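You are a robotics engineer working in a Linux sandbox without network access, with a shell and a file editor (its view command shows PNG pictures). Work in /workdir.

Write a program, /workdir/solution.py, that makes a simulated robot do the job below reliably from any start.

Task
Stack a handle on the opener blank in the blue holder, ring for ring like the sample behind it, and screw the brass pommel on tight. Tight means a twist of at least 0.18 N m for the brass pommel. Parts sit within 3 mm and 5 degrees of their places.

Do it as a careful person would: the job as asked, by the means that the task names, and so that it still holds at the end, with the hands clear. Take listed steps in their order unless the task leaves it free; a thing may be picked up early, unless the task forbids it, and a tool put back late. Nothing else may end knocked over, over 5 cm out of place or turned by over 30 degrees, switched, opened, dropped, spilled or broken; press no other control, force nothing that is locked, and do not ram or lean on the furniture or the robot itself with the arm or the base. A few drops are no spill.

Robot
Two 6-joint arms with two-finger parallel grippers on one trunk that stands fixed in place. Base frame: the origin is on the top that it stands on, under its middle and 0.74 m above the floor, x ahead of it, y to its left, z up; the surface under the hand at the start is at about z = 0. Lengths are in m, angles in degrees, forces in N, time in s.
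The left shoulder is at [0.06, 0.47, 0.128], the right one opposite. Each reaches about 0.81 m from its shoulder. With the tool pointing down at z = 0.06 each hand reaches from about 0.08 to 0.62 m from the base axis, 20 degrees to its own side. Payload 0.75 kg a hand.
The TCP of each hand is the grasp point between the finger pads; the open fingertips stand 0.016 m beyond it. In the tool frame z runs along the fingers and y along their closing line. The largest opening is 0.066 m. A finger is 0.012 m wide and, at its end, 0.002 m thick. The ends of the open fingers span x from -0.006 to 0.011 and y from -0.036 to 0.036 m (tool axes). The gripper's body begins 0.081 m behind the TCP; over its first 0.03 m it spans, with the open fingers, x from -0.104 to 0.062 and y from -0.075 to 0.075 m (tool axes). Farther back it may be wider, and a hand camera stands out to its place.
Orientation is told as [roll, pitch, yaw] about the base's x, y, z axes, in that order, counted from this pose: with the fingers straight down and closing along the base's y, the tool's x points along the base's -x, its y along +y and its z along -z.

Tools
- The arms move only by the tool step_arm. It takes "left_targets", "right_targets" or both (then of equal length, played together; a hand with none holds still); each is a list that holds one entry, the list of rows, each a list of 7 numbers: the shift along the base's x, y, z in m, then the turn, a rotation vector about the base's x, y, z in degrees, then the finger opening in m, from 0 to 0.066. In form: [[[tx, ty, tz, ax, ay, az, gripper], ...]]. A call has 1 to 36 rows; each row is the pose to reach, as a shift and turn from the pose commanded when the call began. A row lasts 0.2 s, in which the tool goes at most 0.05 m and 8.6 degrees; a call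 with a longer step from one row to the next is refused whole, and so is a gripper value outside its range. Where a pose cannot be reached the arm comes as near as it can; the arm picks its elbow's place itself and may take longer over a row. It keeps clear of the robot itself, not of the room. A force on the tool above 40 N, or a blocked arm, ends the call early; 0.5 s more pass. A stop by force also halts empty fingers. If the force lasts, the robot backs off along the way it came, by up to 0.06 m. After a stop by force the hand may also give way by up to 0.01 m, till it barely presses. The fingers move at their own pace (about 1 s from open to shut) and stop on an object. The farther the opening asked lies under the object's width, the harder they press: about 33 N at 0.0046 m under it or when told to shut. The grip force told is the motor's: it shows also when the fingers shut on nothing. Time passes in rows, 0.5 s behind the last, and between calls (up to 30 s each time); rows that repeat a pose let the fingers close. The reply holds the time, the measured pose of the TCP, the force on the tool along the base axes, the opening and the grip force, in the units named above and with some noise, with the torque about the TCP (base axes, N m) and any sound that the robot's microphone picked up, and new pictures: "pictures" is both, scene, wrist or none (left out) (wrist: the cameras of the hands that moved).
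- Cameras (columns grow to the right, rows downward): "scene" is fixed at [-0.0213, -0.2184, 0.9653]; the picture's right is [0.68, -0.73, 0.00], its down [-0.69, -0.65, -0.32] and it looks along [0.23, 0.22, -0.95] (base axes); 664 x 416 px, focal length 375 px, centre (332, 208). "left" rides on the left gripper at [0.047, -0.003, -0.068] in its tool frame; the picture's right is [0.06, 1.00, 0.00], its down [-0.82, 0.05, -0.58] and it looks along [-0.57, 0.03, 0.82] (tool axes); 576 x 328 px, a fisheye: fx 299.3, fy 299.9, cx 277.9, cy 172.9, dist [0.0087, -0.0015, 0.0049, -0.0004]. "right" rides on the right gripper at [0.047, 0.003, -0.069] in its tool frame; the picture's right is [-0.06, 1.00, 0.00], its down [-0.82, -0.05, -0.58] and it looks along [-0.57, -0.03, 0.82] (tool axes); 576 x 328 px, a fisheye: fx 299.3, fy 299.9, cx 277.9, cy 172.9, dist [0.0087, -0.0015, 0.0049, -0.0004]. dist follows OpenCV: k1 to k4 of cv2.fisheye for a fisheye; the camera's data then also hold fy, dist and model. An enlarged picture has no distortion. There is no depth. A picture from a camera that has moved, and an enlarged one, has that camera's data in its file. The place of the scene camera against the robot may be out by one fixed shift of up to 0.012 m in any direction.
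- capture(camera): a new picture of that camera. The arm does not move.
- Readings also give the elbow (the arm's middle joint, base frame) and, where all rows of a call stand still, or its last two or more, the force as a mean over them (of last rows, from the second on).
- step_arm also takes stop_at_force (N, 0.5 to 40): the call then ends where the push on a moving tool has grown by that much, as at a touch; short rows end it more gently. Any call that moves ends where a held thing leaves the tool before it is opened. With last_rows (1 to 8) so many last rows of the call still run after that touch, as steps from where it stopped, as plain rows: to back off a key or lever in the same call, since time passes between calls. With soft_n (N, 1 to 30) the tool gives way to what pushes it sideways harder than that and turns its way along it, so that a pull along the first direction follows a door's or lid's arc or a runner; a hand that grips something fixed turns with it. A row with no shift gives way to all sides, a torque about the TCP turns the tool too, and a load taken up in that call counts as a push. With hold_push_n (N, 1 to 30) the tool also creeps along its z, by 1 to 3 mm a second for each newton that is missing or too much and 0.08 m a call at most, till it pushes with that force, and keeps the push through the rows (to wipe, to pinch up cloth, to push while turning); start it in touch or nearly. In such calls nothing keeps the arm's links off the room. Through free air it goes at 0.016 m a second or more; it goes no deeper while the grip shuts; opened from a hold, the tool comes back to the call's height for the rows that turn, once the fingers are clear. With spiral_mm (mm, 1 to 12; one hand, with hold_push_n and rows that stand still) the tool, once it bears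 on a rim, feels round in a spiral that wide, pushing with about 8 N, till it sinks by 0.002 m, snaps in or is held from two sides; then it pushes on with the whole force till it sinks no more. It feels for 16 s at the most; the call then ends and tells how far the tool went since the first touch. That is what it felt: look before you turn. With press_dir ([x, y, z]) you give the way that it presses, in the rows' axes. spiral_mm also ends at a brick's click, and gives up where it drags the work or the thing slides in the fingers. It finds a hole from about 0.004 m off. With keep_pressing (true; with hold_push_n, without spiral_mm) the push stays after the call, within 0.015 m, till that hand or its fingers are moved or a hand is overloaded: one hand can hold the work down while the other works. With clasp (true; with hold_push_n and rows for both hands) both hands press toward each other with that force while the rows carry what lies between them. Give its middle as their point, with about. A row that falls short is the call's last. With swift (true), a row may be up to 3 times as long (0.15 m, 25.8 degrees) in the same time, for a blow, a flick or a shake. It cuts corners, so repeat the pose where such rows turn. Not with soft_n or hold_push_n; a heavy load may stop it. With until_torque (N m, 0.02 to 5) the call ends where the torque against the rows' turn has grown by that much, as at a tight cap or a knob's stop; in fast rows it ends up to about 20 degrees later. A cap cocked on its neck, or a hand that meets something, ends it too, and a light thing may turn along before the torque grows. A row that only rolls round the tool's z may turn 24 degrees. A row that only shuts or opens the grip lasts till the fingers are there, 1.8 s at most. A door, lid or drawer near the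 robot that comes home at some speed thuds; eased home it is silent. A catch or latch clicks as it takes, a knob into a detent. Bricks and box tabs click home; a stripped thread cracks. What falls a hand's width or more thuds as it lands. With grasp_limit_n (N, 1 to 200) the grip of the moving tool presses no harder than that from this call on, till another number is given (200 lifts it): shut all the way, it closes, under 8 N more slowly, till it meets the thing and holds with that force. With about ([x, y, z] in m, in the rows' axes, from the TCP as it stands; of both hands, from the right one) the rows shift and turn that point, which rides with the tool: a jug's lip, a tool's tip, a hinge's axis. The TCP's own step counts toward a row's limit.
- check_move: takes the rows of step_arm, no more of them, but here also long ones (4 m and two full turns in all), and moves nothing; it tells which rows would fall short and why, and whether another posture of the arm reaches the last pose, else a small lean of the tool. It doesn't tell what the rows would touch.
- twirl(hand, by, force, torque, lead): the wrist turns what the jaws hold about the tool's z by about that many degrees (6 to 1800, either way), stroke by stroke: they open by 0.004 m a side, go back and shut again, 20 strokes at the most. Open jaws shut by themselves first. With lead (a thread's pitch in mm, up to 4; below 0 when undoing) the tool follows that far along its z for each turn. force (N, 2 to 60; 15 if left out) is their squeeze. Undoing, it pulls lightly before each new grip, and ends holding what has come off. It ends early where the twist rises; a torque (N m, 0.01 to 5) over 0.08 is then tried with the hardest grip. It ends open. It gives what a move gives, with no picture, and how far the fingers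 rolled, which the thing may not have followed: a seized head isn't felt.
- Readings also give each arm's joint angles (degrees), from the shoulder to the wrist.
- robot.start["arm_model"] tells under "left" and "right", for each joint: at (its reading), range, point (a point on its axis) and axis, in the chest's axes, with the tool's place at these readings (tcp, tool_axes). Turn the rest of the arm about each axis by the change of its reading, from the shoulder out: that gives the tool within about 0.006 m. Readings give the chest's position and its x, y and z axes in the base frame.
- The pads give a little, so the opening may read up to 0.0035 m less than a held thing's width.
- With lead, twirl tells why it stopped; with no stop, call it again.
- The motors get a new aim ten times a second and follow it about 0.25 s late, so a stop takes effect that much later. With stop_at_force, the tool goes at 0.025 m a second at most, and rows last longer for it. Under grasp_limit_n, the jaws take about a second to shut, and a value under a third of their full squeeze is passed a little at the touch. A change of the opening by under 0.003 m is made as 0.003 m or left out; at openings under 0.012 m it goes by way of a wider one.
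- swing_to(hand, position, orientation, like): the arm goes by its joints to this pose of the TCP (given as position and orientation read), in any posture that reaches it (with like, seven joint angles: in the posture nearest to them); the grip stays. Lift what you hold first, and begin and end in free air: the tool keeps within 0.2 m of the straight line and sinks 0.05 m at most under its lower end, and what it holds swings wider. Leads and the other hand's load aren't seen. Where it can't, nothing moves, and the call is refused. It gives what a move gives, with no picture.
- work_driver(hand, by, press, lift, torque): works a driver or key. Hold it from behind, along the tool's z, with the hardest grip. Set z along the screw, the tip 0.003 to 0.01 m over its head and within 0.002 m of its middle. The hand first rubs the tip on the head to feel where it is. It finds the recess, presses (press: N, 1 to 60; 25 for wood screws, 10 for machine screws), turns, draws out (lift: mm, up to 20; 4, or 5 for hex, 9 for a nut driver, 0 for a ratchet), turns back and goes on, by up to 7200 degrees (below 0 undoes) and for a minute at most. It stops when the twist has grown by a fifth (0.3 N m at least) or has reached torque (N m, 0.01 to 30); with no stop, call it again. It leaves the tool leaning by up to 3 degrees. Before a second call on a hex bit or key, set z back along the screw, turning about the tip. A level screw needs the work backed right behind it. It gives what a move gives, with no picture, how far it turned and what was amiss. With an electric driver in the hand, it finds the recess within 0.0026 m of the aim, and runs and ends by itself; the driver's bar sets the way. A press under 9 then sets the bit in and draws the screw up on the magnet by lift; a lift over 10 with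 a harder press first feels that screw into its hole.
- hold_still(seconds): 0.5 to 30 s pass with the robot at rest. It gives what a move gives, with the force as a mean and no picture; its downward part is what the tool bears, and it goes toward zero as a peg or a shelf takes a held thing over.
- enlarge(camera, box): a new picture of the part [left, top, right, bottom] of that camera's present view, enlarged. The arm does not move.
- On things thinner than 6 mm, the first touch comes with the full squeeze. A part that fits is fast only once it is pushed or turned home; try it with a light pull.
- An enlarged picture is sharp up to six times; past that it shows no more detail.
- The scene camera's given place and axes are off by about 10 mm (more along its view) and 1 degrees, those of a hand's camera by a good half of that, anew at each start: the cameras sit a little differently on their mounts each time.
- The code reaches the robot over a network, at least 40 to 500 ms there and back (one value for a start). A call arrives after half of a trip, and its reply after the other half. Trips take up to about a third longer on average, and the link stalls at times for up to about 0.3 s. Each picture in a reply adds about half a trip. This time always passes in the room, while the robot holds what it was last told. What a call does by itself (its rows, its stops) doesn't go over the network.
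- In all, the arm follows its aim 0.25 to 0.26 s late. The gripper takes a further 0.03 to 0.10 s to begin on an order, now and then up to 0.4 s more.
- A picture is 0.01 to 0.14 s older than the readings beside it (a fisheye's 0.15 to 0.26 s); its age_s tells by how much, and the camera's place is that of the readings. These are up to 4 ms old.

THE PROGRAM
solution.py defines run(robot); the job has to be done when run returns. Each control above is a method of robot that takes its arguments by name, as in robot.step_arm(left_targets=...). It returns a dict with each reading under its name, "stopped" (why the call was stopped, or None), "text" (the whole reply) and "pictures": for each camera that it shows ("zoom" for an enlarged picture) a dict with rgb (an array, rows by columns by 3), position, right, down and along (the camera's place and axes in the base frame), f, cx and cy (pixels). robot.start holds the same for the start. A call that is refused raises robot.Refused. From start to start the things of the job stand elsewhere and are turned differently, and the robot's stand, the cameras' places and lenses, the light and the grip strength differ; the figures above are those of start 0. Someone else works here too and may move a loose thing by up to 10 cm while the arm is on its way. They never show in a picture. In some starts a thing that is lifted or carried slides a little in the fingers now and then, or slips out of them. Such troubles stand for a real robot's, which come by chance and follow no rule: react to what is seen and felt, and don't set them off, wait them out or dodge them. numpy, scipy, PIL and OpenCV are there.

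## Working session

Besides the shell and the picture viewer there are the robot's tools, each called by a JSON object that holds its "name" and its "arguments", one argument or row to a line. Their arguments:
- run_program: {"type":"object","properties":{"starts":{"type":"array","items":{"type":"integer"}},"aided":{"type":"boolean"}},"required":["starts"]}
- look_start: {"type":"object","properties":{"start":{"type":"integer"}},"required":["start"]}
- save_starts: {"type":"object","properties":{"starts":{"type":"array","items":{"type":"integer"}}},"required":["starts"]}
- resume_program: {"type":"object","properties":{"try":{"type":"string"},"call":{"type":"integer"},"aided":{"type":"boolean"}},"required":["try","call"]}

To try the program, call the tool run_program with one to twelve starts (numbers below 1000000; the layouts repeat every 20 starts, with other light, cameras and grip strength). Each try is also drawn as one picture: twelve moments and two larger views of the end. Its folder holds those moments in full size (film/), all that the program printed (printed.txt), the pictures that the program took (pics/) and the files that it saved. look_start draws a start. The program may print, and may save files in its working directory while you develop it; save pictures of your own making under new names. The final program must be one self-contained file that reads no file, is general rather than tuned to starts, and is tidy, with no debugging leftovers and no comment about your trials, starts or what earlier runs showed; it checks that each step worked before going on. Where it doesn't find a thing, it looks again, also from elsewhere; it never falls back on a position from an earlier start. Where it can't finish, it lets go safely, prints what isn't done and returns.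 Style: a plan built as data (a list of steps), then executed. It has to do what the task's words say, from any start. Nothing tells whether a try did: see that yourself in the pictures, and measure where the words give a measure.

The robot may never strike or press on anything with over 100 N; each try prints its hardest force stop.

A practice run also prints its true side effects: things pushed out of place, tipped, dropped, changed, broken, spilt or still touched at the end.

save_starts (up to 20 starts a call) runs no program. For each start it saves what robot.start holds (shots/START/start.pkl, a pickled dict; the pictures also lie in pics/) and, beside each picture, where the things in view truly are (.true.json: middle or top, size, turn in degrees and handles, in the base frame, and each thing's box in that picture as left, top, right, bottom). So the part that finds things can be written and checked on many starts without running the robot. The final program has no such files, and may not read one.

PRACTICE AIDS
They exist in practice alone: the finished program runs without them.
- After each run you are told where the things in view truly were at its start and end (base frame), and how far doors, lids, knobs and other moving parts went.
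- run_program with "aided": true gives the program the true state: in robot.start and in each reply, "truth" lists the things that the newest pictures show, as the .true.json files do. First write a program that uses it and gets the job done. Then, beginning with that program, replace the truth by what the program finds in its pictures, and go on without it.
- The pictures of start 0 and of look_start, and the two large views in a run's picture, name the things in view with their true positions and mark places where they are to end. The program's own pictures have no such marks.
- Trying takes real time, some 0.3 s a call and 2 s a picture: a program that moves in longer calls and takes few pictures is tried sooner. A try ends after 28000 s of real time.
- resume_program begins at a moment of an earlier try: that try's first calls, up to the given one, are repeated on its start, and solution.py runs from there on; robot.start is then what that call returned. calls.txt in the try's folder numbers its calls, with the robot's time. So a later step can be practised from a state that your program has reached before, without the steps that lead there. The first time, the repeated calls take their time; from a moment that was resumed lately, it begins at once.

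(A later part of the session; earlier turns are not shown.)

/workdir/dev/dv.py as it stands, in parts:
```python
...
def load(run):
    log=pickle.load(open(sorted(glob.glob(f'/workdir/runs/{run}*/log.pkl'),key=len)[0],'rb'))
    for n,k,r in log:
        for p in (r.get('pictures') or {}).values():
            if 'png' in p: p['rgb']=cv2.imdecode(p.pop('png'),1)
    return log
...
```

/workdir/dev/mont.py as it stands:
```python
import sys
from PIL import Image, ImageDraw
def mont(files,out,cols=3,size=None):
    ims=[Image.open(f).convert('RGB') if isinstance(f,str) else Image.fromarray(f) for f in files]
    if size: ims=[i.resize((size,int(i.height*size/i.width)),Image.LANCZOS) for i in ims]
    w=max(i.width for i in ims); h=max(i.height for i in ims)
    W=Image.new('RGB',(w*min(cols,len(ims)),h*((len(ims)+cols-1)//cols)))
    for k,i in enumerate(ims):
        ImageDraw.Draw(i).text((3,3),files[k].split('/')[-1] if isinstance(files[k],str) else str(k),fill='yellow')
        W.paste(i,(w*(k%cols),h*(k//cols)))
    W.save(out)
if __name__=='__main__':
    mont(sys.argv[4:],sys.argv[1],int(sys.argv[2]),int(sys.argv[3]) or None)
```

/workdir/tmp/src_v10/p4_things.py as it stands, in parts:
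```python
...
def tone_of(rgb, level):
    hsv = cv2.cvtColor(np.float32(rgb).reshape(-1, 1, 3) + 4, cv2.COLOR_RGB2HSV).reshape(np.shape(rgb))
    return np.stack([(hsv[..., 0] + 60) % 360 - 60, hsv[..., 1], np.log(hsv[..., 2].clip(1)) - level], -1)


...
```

View /workdir/tmp/m.png

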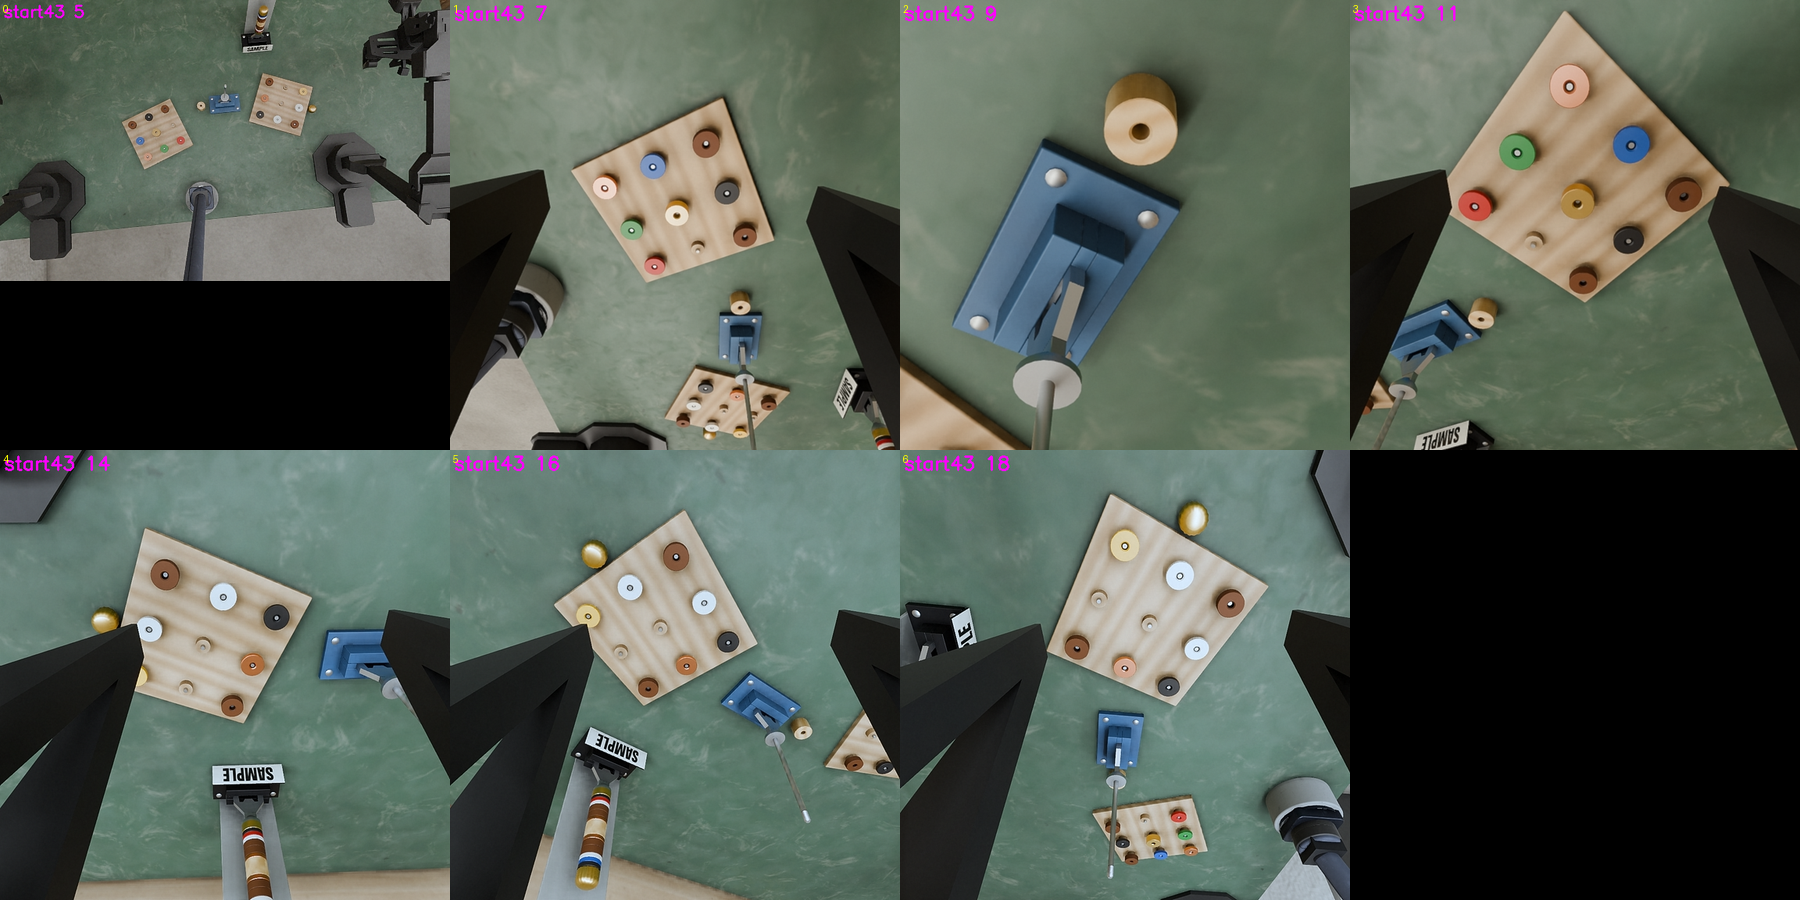

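```bash
cd /workdir/dev; export OMP_NUM_THREADS=1; cat > d19.py <<'EOF'
"""wood and table colours per camera"""
from dv import *
import os
out=[]
for run in sorted(os.path.basename(os.path.dirname(f)) for f in glob.glob('/workdir/runs/0[23]*/log.pkl')):
    if run[:3] not in('026','028','029','030','031','032','034'): continue
    L=pickle.load(open(f'/workdir/runs/{run}/log.pkl','rb'))[:32]; side=None; rows={}
    for i,(n,k,r) in enumerate(L):
        for c,p in (r.get('pictures') or {}).items():
            cam=k.get('camera',c)
            if n=='enlarge' and k['box'][2]-k['box'][0]<300: continue
            if n=='start' and c=='scene': continue
            im=cv2.imdecode(p['png'],1).astype(np.float32)[::2,::2]; t=tone_of(im,0)
            g=(np.abs(t[...,0]-130)<50)&(t[...,1]>.08); tb=np.median(im[g],axis=0); lv=np.log(tb.max()+4)
            w=(np.abs(t[...,0]-30)<20)&(t[...,1]>.08)&(t[...,1]<.5)&(t[...,2]-lv>.35)
            if n=='start': rows.setdefault(cam,[]).append((tb,None))
            else:
                n_,lab,st,_=cv2.connectedComponentsWithStats(np.uint8(w)); 
                H,W=w.shape; best=[j for j in range(1,n_) if st[j,0]>0 and st[j,1]>0 and st[j,0]+st[j,2]<W and st[j,1]+st[j,3]<H and st[j,4]>(300 if cam=='scene' else 3000)]
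                rows.setdefault(cam,[]).append((tb,np.median(im[lab==max(best,key=lambda j:st[j,4])],axis=0) if best else None))
    out.append((run,rows))
pickle.dump(out,open('/workdir/tmp/casts.pkl','wb'))
for run,rows in out:
    s=run[4:]
    for cam in('left','right','scene'):
        R=rows.get(cam,[]); W=[(tb,w) for tb,w in R if w is not None]
        if W:
            tb,w=W[0]; s+=' | %s t0 %s t %s w %s'%(cam[0],np.round(R[0][0][[0,2]]/R[0][0][1],2),np.round(tb[[0,2]]/tb[1],2),tone_of(w,np.log(tb.max()+4)).round(2))
    print(s.replace('  ',' '))
EOF
python3 d19.py
```

```text
start20 | l t0 [0.85 0.8 ] t [0.85 0.82] w [31.2  0.28 0.54] | r t0 [0.86 0.8 ] t [0.85 0.79] w [31.94 0.35 0.52] | s t0 [0.84 0.82] t [0.84 0.82] w [30.41 0.3  0.65]
start24 | l t0 [0.8 0.74] t [0.82 0.78] w [35.  0.34 0.55] | r t0 [0.85 0.72] t [0.84 0.76] w [31.76 0.37 0.66] | s t0 [0.85 0.71] t [0.85 0.71] w [33.7  0.44 0.87]
start27 | l t0 [0.82 0.79] t [0.84 0.85] w [32.31 0.26 0.54] | r t0 [0.83 0.8 ] t [0.81 0.79] w [32.65 0.36 0.64] | s t0 [0.82 0.82] t [0.82 0.82] w [32.07 0.34 0.66]
start34 | l t0 [0.9 0.74] t [0.91 0.77] w [29.12 0.3  0.59] | r t0 [0.89 0.76] t [0.9 0.76] w [30.7  0.38 0.57] | s t0 [0.88 0.78] t [0.88 0.78] w [30.  0.3  0.59]
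start22 | l t0 [0.78 0.85] t [0.81 0.9 ] w [36.  0.19 0.47] | r t0 [0.86 0.8 ] t [0.84 0.8 ] w [30.86 0.38 0.6 ] | s t0 [0.82 0.84] t [0.82 0.84] w [31.49 0.3  0.62]
start25 | l t0 [0.87 0.77] t [0.87 0.8 ] w [31.07 0.31 0.55] | r t0 [0.89 0.79] t [0.89 0.79] w [30.  0.38 0.59] | s t0 [0.84 0.81] t [0.84 0.81] w [30.49 0.32 0.65]
start26 | l t0 [0.83 0.83] t [0.86 0.88] w [29.36 0.25 0.52] | r t0 [0.85 0.87] t [0.83 0.86] w [29.43 0.33 0.58] | s t0 [0.84 0.85] t [0.84 0.85] w [27.86 0.32 0.69]
start28 | l t0 [0.82 0.84] t [0.85 0.91] w [33.33 0.18 0.4 ] | r t0 [0.84 0.86] t [0.83 0.84] w [31.07 0.29 0.5 ] | s t0 [0.83 0.84] t [0.83 0.84] w [32.94 0.26 0.52]
start29 | l t0 [0.75 0.85] t [0.77 0.88] w [37.5  0.21 0.52] | r t0 [0.81 0.87] t [0.8 0.86] w [30.61 0.3  0.52] | s t0 [0.81 0.86] t [0.81 0.86] w [32.73 0.32 0.57]
start30 | l t0 [0.85 0.92] t [0.85 0.92] w [30.  0.24 0.4 ] | r t0 [0.8 0.94] t [0.81 0.94] w [33.1  0.15 0.42] | s t0 [0.8 0.87] t [0.8 0.87] w [28.8  0.26 0.54]
start31 | l t0 [0.83 0.81] t [0.83 0.82] w [33.19 0.24 0.5 ] | r t0 [0.88 0.78] t [0.9 0.81] w [28.8  0.31 0.49] | s t0 [0.84 0.8 ] t [0.84 0.8 ] w [31.74 0.33 0.54]
start32 | l t0 [0.83 0.78] t [0.85 0.81] w [33.44 0.3  0.53] | r t0 [0.82 0.83] t [0.82 0.83] w [33.82 0.3  0.5 ] | s t0 [0.82 0.82] t [0.82 0.82] w [33.46 0.29 0.6 ]
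start33 | l t0 [0.83 0.85] t [0.85 0.9 ] w [30.91 0.17 0.42] | r t0 [0.85 0.85] t [0.84 0.84] w [31.25 0.27 0.48] | s t0 [0.85 0.81] t [0.85 0.81] w [29.52 0.31 0.64]
start35 | l t0 [0.85 0.86] t [0.88 0.91] w [26.25 0.22 0.47] | r t0 [0.82 0.87] t [0.82 0.86] w [30.  0.25 0.52] | s t0 [0.86 0.84] t [0.86 0.84] w [27.1  0.3  0.61]
start50 | l t0 [0.94 0.86] t [0.88 0.81] w [30.  0.3  0.48] | r t0 [0.9 0.85] t [0.91 0.86] w [30.  0.26 0.44] | s t0 [0.9 0.8] t [0.9 0.8] w [29.  0.33 0.56]
start51 | l t0 [0.85 0.8 ] t [0.87 0.84] w [29.49 0.29 0.6 ] | r t0 [0.8 0.84] t [0.8 0.86] w [34.47 0.25 0.49] | s t0 [0.85 0.82] t [0.85 0.82] w [30.79 0.31 0.51]
start36 | l t0 [0.77 0.77] t [0.8 0.81] w [40.  0.22 0.55] | r t0 [0.82 0.8 ] t [0.82 0.8 ] w [33.46 0.33 0.52] | s t0 [0.85 0.79] t [0.85 0.79] w [32.88 0.37 0.55]
start53 | l t0 [0.86 0.79] t [0.9 0.84] w [29.41 0.3  0.52] | r t0 [0.85 0.76] t [0.84 0.76] w [33.7  0.39 0.59] | s t0 [0.8 0.79] t [0.8 0.79] w [33.33 0.34 0.72]
start55 | l t0 [0.85 0.79] t [0.89 0.86] w [32.31 0.22 0.41] | r t0 [0.89 0.82] t [0.87 0.81] w [28.52 0.32 0.53] | s t0 [0.83 0.81] t [0.83 0.81] w [36.  0.23 0.49]
start70 | l t0 [0.88 0.93] t [0.83 0.9 ] w [28.3  0.25 0.58] | r t0 [0.87 0.93] t [0.85 0.93] w [27.5  0.25 0.52] | s t0 [0.79 0.92] t [0.79 0.92] w [30.  0.25 0.6 ]
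start37 | l t0 [0.8 0.8] t [0.8 0.81] w [33.6  0.29 0.61] | r t0 [0.8 0.8] t [0.79 0.79] w [34.58 0.34 0.55] | s t0 [0.78 0.82] t [0.78 0.82] w [35.74 0.29 0.66]
start38 | l t0 [0.89 0.79] t [0.91 0.85] w [26.4  0.28 0.55] | r t0 [0.87 0.8 ] t [0.85 0.8 ] w [31.48 0.36 0.56] | s t0 [0.86 0.83] t [0.86 0.83] w [28.  0.29 0.62]
start39 | l t0 [0.85 0.79] t [0.88 0.85] w [32.  0.28 0.52] | r t0 [0.89 0.79] t [0.88 0.77] w [29.55 0.39 0.63] | s t0 [0.84 0.81] t [0.84 0.81] w [32.  0.32 0.65]
start49 | l t0 [0.82 0.78] t [0.85 0.81] w [31.53 0.34 0.65] | r t0 [0.83 0.79] t [0.84 0.8 ] w [32.17 0.38 0.58] | s t0 [0.87 0.8 ] t [0.87 0.8 ] w [29.54 0.34 0.71]
start52 | l t0 [0.89 0.7 ] t [0.89 0.7 ] w [28.57 0.33 0.66] | r t0 [0.88 0.78] t [0.88 0.78] w [33.21 0.3  0.45] | s t0 [0.88 0.73] t [0.88 0.73] w [30.81 0.34 0.71]
start40 | l t0 [0.76 0.83] t [0.77 0.85] w [35.45 0.27 0.57] | r t0 [0.82 0.83] t [0.83 0.83] w [32.4  0.29 0.61] | s t0 [0.8 0.81] t [0.8 0.81] w [34.29 0.28 0.57]
start41 | l t0 [0.87 0.7 ] t [0.88 0.71] w [32.57 0.36 0.71] | r t0 [0.87 0.73] t [0.87 0.73] w [32.31 0.38 0.66] | s t0 [0.85 0.75] t [0.85 0.75] w [34.15 0.34 0.58]
start42 | l t0 [0.86 0.74] t [0.89 0.79] w [32.73 0.32 0.55] | r t0 [0.89 0.74] t [0.87 0.73] w [31.06 0.42 0.66] | s t0 [0.86 0.75] t [0.86 0.75] w [31.88 0.37 0.69]
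start43 | l t0 [0.84 0.78] t [0.9 0.86] w [31.3  0.23 0.42] | r t0 [0.76 0.88] t [0.78 0.91] w [36.92 0.13 0.4 ] | s t0 [0.84 0.84] t [0.84 0.84] w [30.  0.23 0.49]
start44 | l t0 [0.86 0.75] t [0.88 0.77] w [32.2  0.35 0.59] | r t0 [0.85 0.78] t [0.85 0.79] w [32.9  0.37 0.6 ] | s t0 [0.88 0.77] t [0.88 0.77] w [29.57 0.36 0.7 ]
start45 | l t0 [0.8 0.85] t [0.81 0.87] w [31.58 0.22 0.55] | r t0 [0.81 0.86] t [0.82 0.87] w [31.3  0.27 0.53] | s t0 [0.83 0.85] t [0.83 0.85] w [30.  0.34 0.66]
start46 | l t0 [0.91 0.75] t [0.91 0.76] w [26.18 0.28 0.59] | r t0 [0.89 0.84] t [0.87 0.81] w [30.  0.25 0.42] | s t0 [0.89 0.83] t [0.89 0.83] w [26.4  0.23 0.51]
start47 | l t0 [0.89 0.7 ] t [0.89 0.7 ] w [29.14 0.36 0.64] | r t0 [0.88 0.73] t [0.88 0.73] w [31.34 0.34 0.65] | s t0 [0.74 0.8 ] t [0.74 0.8 ] w [45.41 0.24 0.55]
start48 | l t0 [0.89 0.72] t [0.9 0.73] w [29.49 0.33 0.66] | r t0 [0.88 0.72] t [0.88 0.72] w [31.2  0.4  0.61] | s t0 [0.89 0.75] t [0.89 0.75] w [29.13 0.37 0.66]
start54 | l t0 [0.86 0.73] t [0.89 0.8 ] w [30.61 0.32 0.57] | r t0 [0.86 0.77] t [0.85 0.75] w [32.9  0.4  0.61] | s t0 [0.84 0.77] t [0.84 0.77] w [33.68 0.33 0.64]
start58 | l t0 [0.78 0.78] t [0.82 0.85] w [35.74 0.26 0.55] | r t0 [0.81 0.82] t [0.78 0.79] w [34.62 0.38 0.58] | s t0 [0.8 0.82] t [0.8 0.82] w [35.29 0.31 0.59]
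start71 | l t0 [0.83 0.83] t [0.85 0.84] w [30.61 0.23 0.5 ] | r t0 [0.88 0.85] t [0.88 0.85] w [28.8  0.26 0.43] | s t0 [0.79 0.88] t [0.79 0.88] w [39.38 0.17 0.39]
```

```bash
cd /workdir; ls; ls dev src runs; wc -l src/*.py; cat tmp/c.txt | tail -20
```

```text
__pycache__
dev
pics
runs
shots
solution.py
src
start0
tmp
dev:
base0.py
build.sh
c1.py
cal1.py
cal2.py
collect.py
core1.py
core2.py
d1.py
d10.py
d11.py
d12.py
d13.py
d14.py
d15.py
d16.py
d17.py
d18.py
d19.py
d2.py
d3.py
d4.py
d5.py
d6.py
d7.py
d8.py
d9.py
dropper.py
droptest.py
dry.py
ds.py
ds1.py
ds2.py
ds3.py
ds4.py
ds5.py
dv.py
e.py
ed.py
f1.py
f2.py
f3.py
fake.py
fr1.py
fr2.py
g3.py
g4.py
g5.py
g6.py
geo1.py
geo2.py
hyb.py
id1.py
id2.py
id3.py
id4.py
insp.py
k1.py
k2.py
k3.py
k4.py
kin.py
lg.py
m1.py
mont.py
none.py
pm1.py
pm2.py
pm3.py
pt.py
pv.py
q1.py
r1.py
r2.py
r3.py
r4.py
r5.py
r6.py
rec.py
rec_drop.py
rh.py
ri.py
rl.py
rl2.py
rn.py
rn2.py
rp.py
rs.py
rt.py
ss1.py
ss2.py
ss3.py
ss4.py
ss5.py
t1.py
t2.py
t3.py
t4.py
t5.py
t6.py
tc.py
tp1.py
tp2.py
tp3.py
tp4.py
tq.py
tr.py
tw.py
vb.py
vis1.py
vis2.py
w1.py

runs:
002_start1
003_start0
004_start0
005_start0
005_start3
006_start0
007_start0
007_start1
008_start1
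008_start10
008_start11
008_start12
008_start14
008_start16
008_start17
008_start2
008_start3
008_start6
008_start7
008_start8
009_start0
009_start7
010_start7
011_start2
011_start3
012_start3
013_start3
014_start3
015_start3
016_start1
016_start3
017_start4
018_start1
018_start3
019_start3
020_start1
021_start1
022_start3
023_start3
024_start3
025_start1
026_start20
026_start24
026_start27
026_start34
027_start2
027_start5
028_start22
028_start25
028_start26
028_start28
029_start29
029_start30
029_start31
029_start32
030_start33
030_start35
030_start50
030_start51
031_start36
031_start53
031_start55
031_start70
032_start37
032_start38
032_start39
032_start49
032_start52
033_start38
034_start40
034_start41
034_start42
034_start43
034_start44
034_start45
034_start46
034_start47
034_start48
034_start54
034_start58
034_start71

src:
p0_head.py
p1_geometry.py
p2_view.py
p3_kin.py
p4_things.py
p5_find.py
p6_arm.py
p7_bench.py
p8_survey.py
p9_hands.py
pa_build.py
    17 src/p0_head.py
   128 src/p1_geometry.py
   182 src/p2_view.py
    59 src/p3_kin.py
   179 src/p4_things.py
    52 src/p5_find.py
   254 src/p6_arm.py
   391 src/p7_bench.py
   287 src/p8_survey.py
   314 src/p9_hands.py
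   379 src/pa_build.py
  2242 total
```

```bash
cd /workdir; cat src/p0.py src/p1.py src/p2.py src/p3.py src/p4.py 2>/dev/null || ls src
```

```text
p0_head.py
p1_geometry.py
p2_view.py
p3_kin.py
p4_things.py
p5_find.py
p6_arm.py
p7_bench.py
p8_survey.py
p9_hands.py
pa_build.py
```

```bash
cd /workdir; cat src/p0*.py src/p1*.py src/p2*.py src/p3*.py
```

```text
"""Stack the opener's handle like the sample and screw the pommel on.

Lengths are in metres and, unless a name says degrees, angles in radians.
A pose is a pair of a position and a rotation matrix, in the base frame.
"""
from collections import Counter
from contextlib import suppress
from copy import copy
from dataclasses import dataclass, field, replace
from functools import cached_property, lru_cache
from itertools import dropwhile, product

import cv2
import numpy as np
from scipy.optimize import least_squares
from scipy.spatial.transform import Rotation


# ---------------------------------------------------------------- geometry

UP = np.array([0.0, 0.0, 1.0])
TOOL_DOWN = np.diag([-1.0, 1.0, -1.0])
ORIGIN = (np.zeros(3), np.eye(3))


def norm(v):
    return float(np.linalg.norm(v))


def unit(v):
    return v / (np.linalg.norm(v, axis=-1, keepdims=True) + 1e-12)


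def turn(vector):
    return Rotation.from_rotvec(vector).as_matrix()


def turn_of(matrix):
    return Rotation.from_matrix(matrix).as_rotvec()


def attitude(yaw_deg, tilt_deg):
    """The tool pointing down, its fingers tilted toward the given heading."""
    angles = [0, -tilt_deg, yaw_deg]
    return Rotation.from_euler("xyz", angles, degrees=True).as_matrix() @ TOOL_DOWN


def heading(v):
    return float(np.degrees(np.arctan2(v[1], v[0])))


def degrees_between(a, b):
    return float(np.degrees(np.arccos(np.clip(unit(a) @ unit(b), -1, 1))))


def swing(a, b):
    """The smallest rotation that takes direction a to direction b."""
    axis = np.cross(a, b)
    if norm(axis) < 1e-9:
        axis = np.cross(a, [0.6, 0.8, 0.0])
    return turn(unit(axis) * np.radians(degrees_between(a, b)))


def compose(a, b):
    return a[0] + a[1] @ b[0], a[1] @ b[1]


def invert(a):
    return -a[1].T @ a[0], a[1].T


def place(pose, points):
    return pose[0] + np.asarray(points) @ pose[1].T


def shifted(pose, shift):
    return pose[0] + shift, pose[1]


def nudged(pose, twist):
    return pose[0] + twist[:3], turn(twist[3:]) @ pose[1]


def difference(a, b):
    """The shift and turn that take pose b to pose a."""
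    return np.r_[a[0] - b[0], turn_of(a[1] @ b[1].T)]


def standing(x, y, yaw=0.0, z=0.0):
    return np.array([x, y, z], float), turn(UP * yaw)


def circle(radius, z=0.0):
    angle = np.arange(24) * np.pi / 12
    return np.c_[radius * np.cos(angle), radius * np.sin(angle), np.full(24, z)]


# An outline is a pair of arrays: points on a body's visible edges, and the
# edges' directions there. The eye is given in the body's own frame.

def join(outlines):
    return tuple(np.vstack(part) for part in zip(*outlines))


def segment(a, b, step):
    a, b = np.array(a, float), np.array(b, float)
    count = max(1, round(norm(b - a) / step))
    along = (np.arange(count)[:, None] + 0.5) / count
    return a + (b - a) * along, np.tile(unit(b - a), (count, 1))


def box_outline(low, high, eye, step):
    corners = np.array([low, high], float)
    facing = np.array([eye < corners[0], eye > corners[1]])
    lines = []
    for axis, s, t in product(range(3), (0, 1), (0, 1)):
        i, j = (axis + 1) % 3, (axis + 2) % 3
        if facing[s, i] or facing[t, j]:
            ends = corners.copy()
            ends[:, i], ends[:, j] = corners[s, i], corners[t, j]
            lines.append(segment(*ends, step))
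    return join(lines)


def turned_outline(profile, eye, step, creases=(), count=64):
    """Outline of a turned body; its profile lists (radius, height) upward."""
    profile = np.array(profile, float)
    angle = np.arange(count) * 2 * np.pi / count
    out = np.c_[np.cos(angle), np.sin(angle), np.zeros(count)]
    run = np.diff(profile, axis=0)
    normal = unit(np.c_[run[:, 1], -run[:, 0]])
    level = normal[:, 0] * profile[:-1, 0] + normal[:, 1] * (profile[:-1, 1] - eye[2])
    facing = normal[:, :1] * (out @ eye) > level[:, None]
    lines = []
    for k in range(1, len(profile) - 1):
        seen = facing[k - 1] | facing[k] if k in creases else facing[k - 1] != facing[k]
        lines.append((profile[k, 0] * out[seen] + profile[k, 1] * UP, np.cross(UP, out[seen])))
    for k, spread in enumerate(normal[:, 0] * norm(eye[:2])):
        if abs(level[k]) < spread and norm(run[k]) > 0.7 * step:
            for side in (-1, 1):
                at = np.arctan2(eye[1], eye[0]) + side * np.arccos(level[k] / spread)
                ends = [(r * np.cos(at), r * np.sin(at), z) for r, z in profile[k:k + 2]]
                lines.append(segment(*ends, step))
    return join(lines)


# ---------------------------------------------------------------- pictures

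@dataclass
class Fit:
    """A body's pose in a picture, and how well its edges bear that out."""
    pose: tuple
    information: np.ndarray
    support: float
    weaker_half: float
    seen: float


class View:
    """A picture together with the lens and the place of its camera."""

    def __init__(self, picture, pose=None):
        self.image = picture["rgb"].astype(np.float32)
        self.size = np.array(self.image.shape[1::-1])
        self.focal = np.array([picture["f"], picture.get("fy", picture["f"])], float)
        self.centre = np.array([picture["cx"], picture["cy"]], float)
        self.fisheye = picture["dist"] if picture.get("model") == "fisheye" else None
        axes = np.array([picture["right"], picture["down"], picture["along"]]).T
        told = np.array(picture["position"], float), Rotation.from_matrix(axes).as_matrix()
        self.pose = pose or told
        self.covered = np.zeros(self.image.shape[:2], np.uint8)
        self._grain = {}

    @cached_property
    def yellowness(self):
        """The same view showing how yellow things are: brass stands out even where it mirrors the table."""
        red, green, blue = cv2.split(cv2.GaussianBlur(self.image, (0, 0), 0.6) + 20)
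        other = copy(self)
        other.image, other._grain = np.dstack([80 * np.log((red + green) / 2 / blue), 0.3 * red]), {}
        return other

    def pixels(self, points):
        """Pixels of points that are given in the camera's frame."""
        if self.fisheye is None:
            flat = points[..., :2] / np.maximum(points[..., 2:], 1e-4)
        else:
            off_axis = np.hypot(points[..., 0], points[..., 1]) + 1e-12
            angle = np.arctan2(off_axis, points[..., 2])
            bent = angle * np.polyval([*self.fisheye[::-1], 1], np.minimum(angle, 1.5) ** 2)
            flat = points[..., :2] * (bent / off_axis)[..., None]
        return flat * self.focal + self.centre

    def project(self, points):
        return self.pixels((np.asarray(points) - self.pose[0]) @ self.pose[1])

    def scale(self, point):
        """Pixels per metre at a point."""
        return self.focal[0] / norm(point - self.pose[0])

    def is_close_to(self, point):
        return norm(point - self.pose[0]) < 0.2

    def sample(self, pixels, image=None, blend=cv2.INTER_LINEAR):
        image = self.image if image is None else image
        grid = np.clip(pixels, -9, 9999).astype(np.float32).reshape(-1, pixels.shape[-2], 2)
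        values = cv2.remap(image, grid, None, blend, borderMode=cv2.BORDER_REPLICATE)
        return values.reshape(*pixels.shape[:-1], -1)

    def shows(self, pixels):
        inside = ((pixels > 3) & (pixels < self.size - 4)).all(-1)
        return inside & (self.sample(pixels, self.covered, cv2.INTER_NEAREST)[..., 0] == 0)

    def cover(self, points, margin, farthest=9.0):
        """Mark what the hull of these points hides, as far as it lies before the camera and within this depth."""
        points = (points - self.pose[0]) @ self.pose[1]
        for depth, side in ((0.02, 1), (farthest, -1)):
            kept = side * (points[:, 2] - depth) > 0
            cuts = [a + (b - a) * (depth - a[2]) / (b[2] - a[2]) for a, b in product(points[kept], points[~kept])]
            points = np.vstack([points[kept], *cuts])
        if len(points):
            hull = cv2.convexHull(self.pixels(points).astype(np.int32))
            cv2.fillConvexPoly(self.covered, hull, 1)
            cv2.polylines(self.covered, [hull], True, 1, max(1, int(2 * margin)))

    def trace(self, outline, pose):
        """An outline's offsets from the body's origin, pixels and normals."""
        points, tangents = outline(place(invert(pose), self.pose[0]))
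        offsets, tangents = points @ pose[1].T, tangents @ pose[1].T
        pixels = self.project(pose[0] + offsets)
        along = unit(self.project(pose[0] + offsets + 1e-4 * tangents) - pixels)
        return offsets, pixels, np.c_[-along[:, 1], along[:, 0]]

    def edges(self, pixels, normals, reach):
        """Distance along each normal to the likeliest edge, and its strength."""
        stride = max(0.5, reach / 12)
        steps = np.arange(-reach - 3 * stride, reach + 3.1 * stride, stride)
        across = pixels[:, None] + steps[None, :, None] * normals[:, None]
        along = np.c_[normals[:, 1], -normals[:, 0]][:, None]
        strip = sum(self.sample(across + k * along, blend=cv2.INTER_CUBIC) for k in (-1, 0, 1)) / 3
        slope = np.linalg.norm(strip[:, 4:] - strip[:, :-4], axis=2) / 2
        steps, inner = steps[3:-3], slope[:, 1:-1]
        peak = (inner >= slope[:, :-2]) & (inner > slope[:, 2:])
        best = (np.sqrt(inner) * peak * np.exp(-0.8 * (steps / reach) ** 2)).argmax(1)
        row = np.arange(len(best))
        before, at, after = (slope[row, best + k] for k in range(3))
        between = 0.5 * (before - after) / np.minimum(before - 2 * at + after, -1e-6)
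        found = peak[row, best] & (at > 1.5) & self.shows(pixels)
        return (np.where(found, steps[best] + stride * between, 0),
                np.where(found, np.minimum(at / 12, 1), 0))

    def fit(self, outline, pose, spread, prior=None):
        """Pull an outline onto the picture's edges; spread bounds shift and turn."""
        prior = prior or pose
        stiffness = np.diag(1 / np.square(spread))
        scale = self.scale(pose[0])
        fine = max(2, 0.00045 * scale)
        for reach in [*np.geomspace(max(8, 0.003 * scale), fine, 6), fine]:
            offsets, pixels, normals = self.trace(outline, pose)
            distance, strength = self.edges(pixels, normals, reach)
            moved = self.project(pose[0] + offsets + 1e-5 * np.eye(3)[:, None]) - pixels
            slope = (moved * normals).sum(2).T / 1e-5
            slope = np.c_[slope, np.cross(offsets, slope)]
            twist, pull = np.zeros(6), stiffness @ difference(prior, pose)
            for _ in range(4):
                left = distance - slope @ twist
                weight = strength / (1 + (3 * left / reach) ** 2) ** 2 * min(1, 2 * fine / reach) ** 2
                information = slope.T @ (slope * weight[:, None])
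                twist = np.linalg.solve(information + stiffness, slope.T @ (weight * distance) + pull)
            pose = nudged(pose, twist)
        seen = self.shows(pixels)
        borne = np.sqrt(strength) * np.exp(-2 * ((distance - slope @ twist) / fine) ** 2)
        halves = (pixels - pixels.mean(0)) @ circle(1)[:, :2].T > 0
        weaker_half = ((borne @ halves + 1) / (np.float32(seen) @ halves + 1)).min()
        return Fit(pose, information, borne.sum() / max(seen.sum(), 1), weaker_half, seen.mean())

    def grain(self, shrink):
        """The direction of the edge at each pixel, as a doubled angle."""
        if shrink not in self._grain:
            small = cv2.resize(self.image, None, fx=1 / shrink, fy=1 / shrink, interpolation=cv2.INTER_AREA)
            self._grain[shrink] = edge_grain(small, 1.0) * (self.covered[::shrink, ::shrink, None] == 0)[
                :small.shape[0], :small.shape[1]]
        return self._grain[shrink]

    def align(self, outline, pose, within):
        """Slide an outline across the picture to where it meets most edges."""
        shrink = 2 if self.scale(pose[0]) < 6000 else 4
        _, pixels, normals = self.trace(outline, pose)
        span = int(within * self.scale(pose[0]) / shrink) + 2
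        grain = self.grain(shrink)
        cells = np.round((pixels + 0.5) / shrink - 0.5).astype(int)
        keep = ((cells >= -span) & (cells < np.array(grain.shape[1::-1]) + span)).all(1)
        if keep.sum() < 8:
            return pose, 0.0
        cells, normals = cells[keep], normals[keep]
        low, high = cells.min(0), cells.max(0) + 1
        stamp = np.zeros((*(high - low)[::-1], 2), np.float32)
        np.add.at(stamp, tuple((cells - low).T[::-1]), doubled(normals))
        grain = cv2.copyMakeBorder(grain, *[2 * span] * 4, cv2.BORDER_CONSTANT)
        grain = grain[low[1] + span:high[1] + 3 * span, low[0] + span:high[0] + 3 * span]
        score = cv2.matchTemplate(grain, stamp, cv2.TM_CCORR)
        shift = (np.array(np.unravel_index(score.argmax(), score.shape)[::-1]) - span) * shrink
        sight = unit(pose[0] - self.pose[0])
        sideways = np.linalg.svd(sight[None])[2][1:]
        slope = (self.project(pose[0] + 1e-3 * sideways) - self.project(pose[0])).T / 1e-3
        return shifted(pose, np.linalg.solve(slope, shift) @ sideways), score.max() / len(keep)

    def fits_near(self, outline, pose, spread, within, depths=(0, 0.005, -0.005)):
        """Fits of an outline begun at a pose, and round it at several distances from the camera."""
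        sight = unit(pose[0] - self.pose[0])
        starts = [self.align(outline, shifted(pose, depth * sight), within)[0] for depth in depths]
        return [self.fit(outline, start, spread) for start in (pose, *starts)]


def best_of(fits):
    return max(fits, key=lambda fit: fit.support)


def doubled(normals):
    return np.stack([normals[..., 0] ** 2 - normals[..., 1] ** 2, 2 * normals[..., 0] * normals[..., 1]], -1)


def edge_grain(image, blur):
    smooth = cv2.GaussianBlur(image, (0, 0), blur)
    slopes = np.stack([cv2.Sobel(smooth, -1, 1, 0), cv2.Sobel(smooth, -1, 0, 1)], -1) / 8
    grain = doubled(slopes).sum(2)
    return grain / (np.linalg.norm(grain, axis=2, keepdims=True) + 30)


# ---------------------------------------------------------------- the arm's linkage

JOINTS = [0, 1, 3, 4, 5, 6]
FLANGE = turn([0, -np.pi / 2, 0]) @ TOOL_DOWN


@dataclass(frozen=True)
class Linkage:
    """Closed-form kinematics of one arm. Each method takes one case or rows of them."""
    shoulder: np.ndarray
    upper: float
    fore: float
    hand: float
    bend: float
    offsets: np.ndarray

    @classmethod
    def from_model(cls, model, chest):
        points = np.array(model["point"])[JOINTS]
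        upper = points[2] - points[1]
        lean = np.arctan2(upper @ np.cross(model["axis"][1], UP), upper[2])
        return cls(points[1] + chest, norm(upper), norm(points[4] - points[2]),
                   norm(model["tcp"] - points[4]), lean - np.radians(model["at"][1]), np.zeros(6))

    def frames(self, q):
        """The elbow, the wrist and the tool's attitude."""
        q = q + self.offsets
        lean, pitch = q[..., 1:2] + self.bend, q[..., 1:2] + q[..., 2:3] - np.pi / 2
        out = np.stack([np.cos(q[..., 0]), np.sin(q[..., 0]), 0 * q[..., 0]], -1)
        elbow = self.shoulder + self.upper * (np.sin(lean) * out + np.cos(lean) * UP)
        wrist = elbow + self.fore * (np.cos(pitch) * out - np.sin(pitch) * UP)
        forearm = Rotation.from_euler("ZY", np.concatenate([q[..., :1], pitch], -1))
        return elbow, wrist, (forearm * Rotation.from_euler("XYX", q[..., 3:])).as_matrix() @ FLANGE

    def forward(self, q):
        _, wrist, axes = self.frames(q)
        return wrist + self.hand * axes[..., 2], axes

    def inverse(self, pose):
        """Joint angles for a pose; out of reach, the elbow is straight."""
        position, axes = pose
        wrist = position - self.hand * axes[..., 2] - self.shoulder
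        out, up = np.hypot(wrist[..., 0], wrist[..., 1]), wrist[..., 2]
        span = np.hypot(out, up)
        spread = (self.upper ** 2 + span ** 2 - self.fore ** 2) / (2 * self.upper * span)
        lean = np.arctan2(out, up) - np.arccos(np.clip(spread, -1, 1))
        pitch = np.arctan2(self.upper * np.cos(lean) - up, out - self.upper * np.sin(lean))
        base, lift = np.arctan2(wrist[..., 1], wrist[..., 0]), lean - self.bend
        forearm = Rotation.from_euler("ZY", np.stack([base, pitch], -1))
        hand = (forearm.inv() * Rotation.from_matrix(axes @ FLANGE.T)).as_euler("XYX")
        return np.concatenate([np.stack([base, lift, pitch + np.pi / 2 - lift], -1), hand], -1) - self.offsets

    def jacobian(self, q, point):
        """How a point of the tool shifts and turns with each joint."""
        positions, axes = self.forward(q + 1e-6 * np.eye(7, 6, -1))
        positions = positions + axes @ point
        return np.c_[positions[1:] - positions[0], turn_of(axes[1:] @ axes[0].T)].T / 1e-6
```

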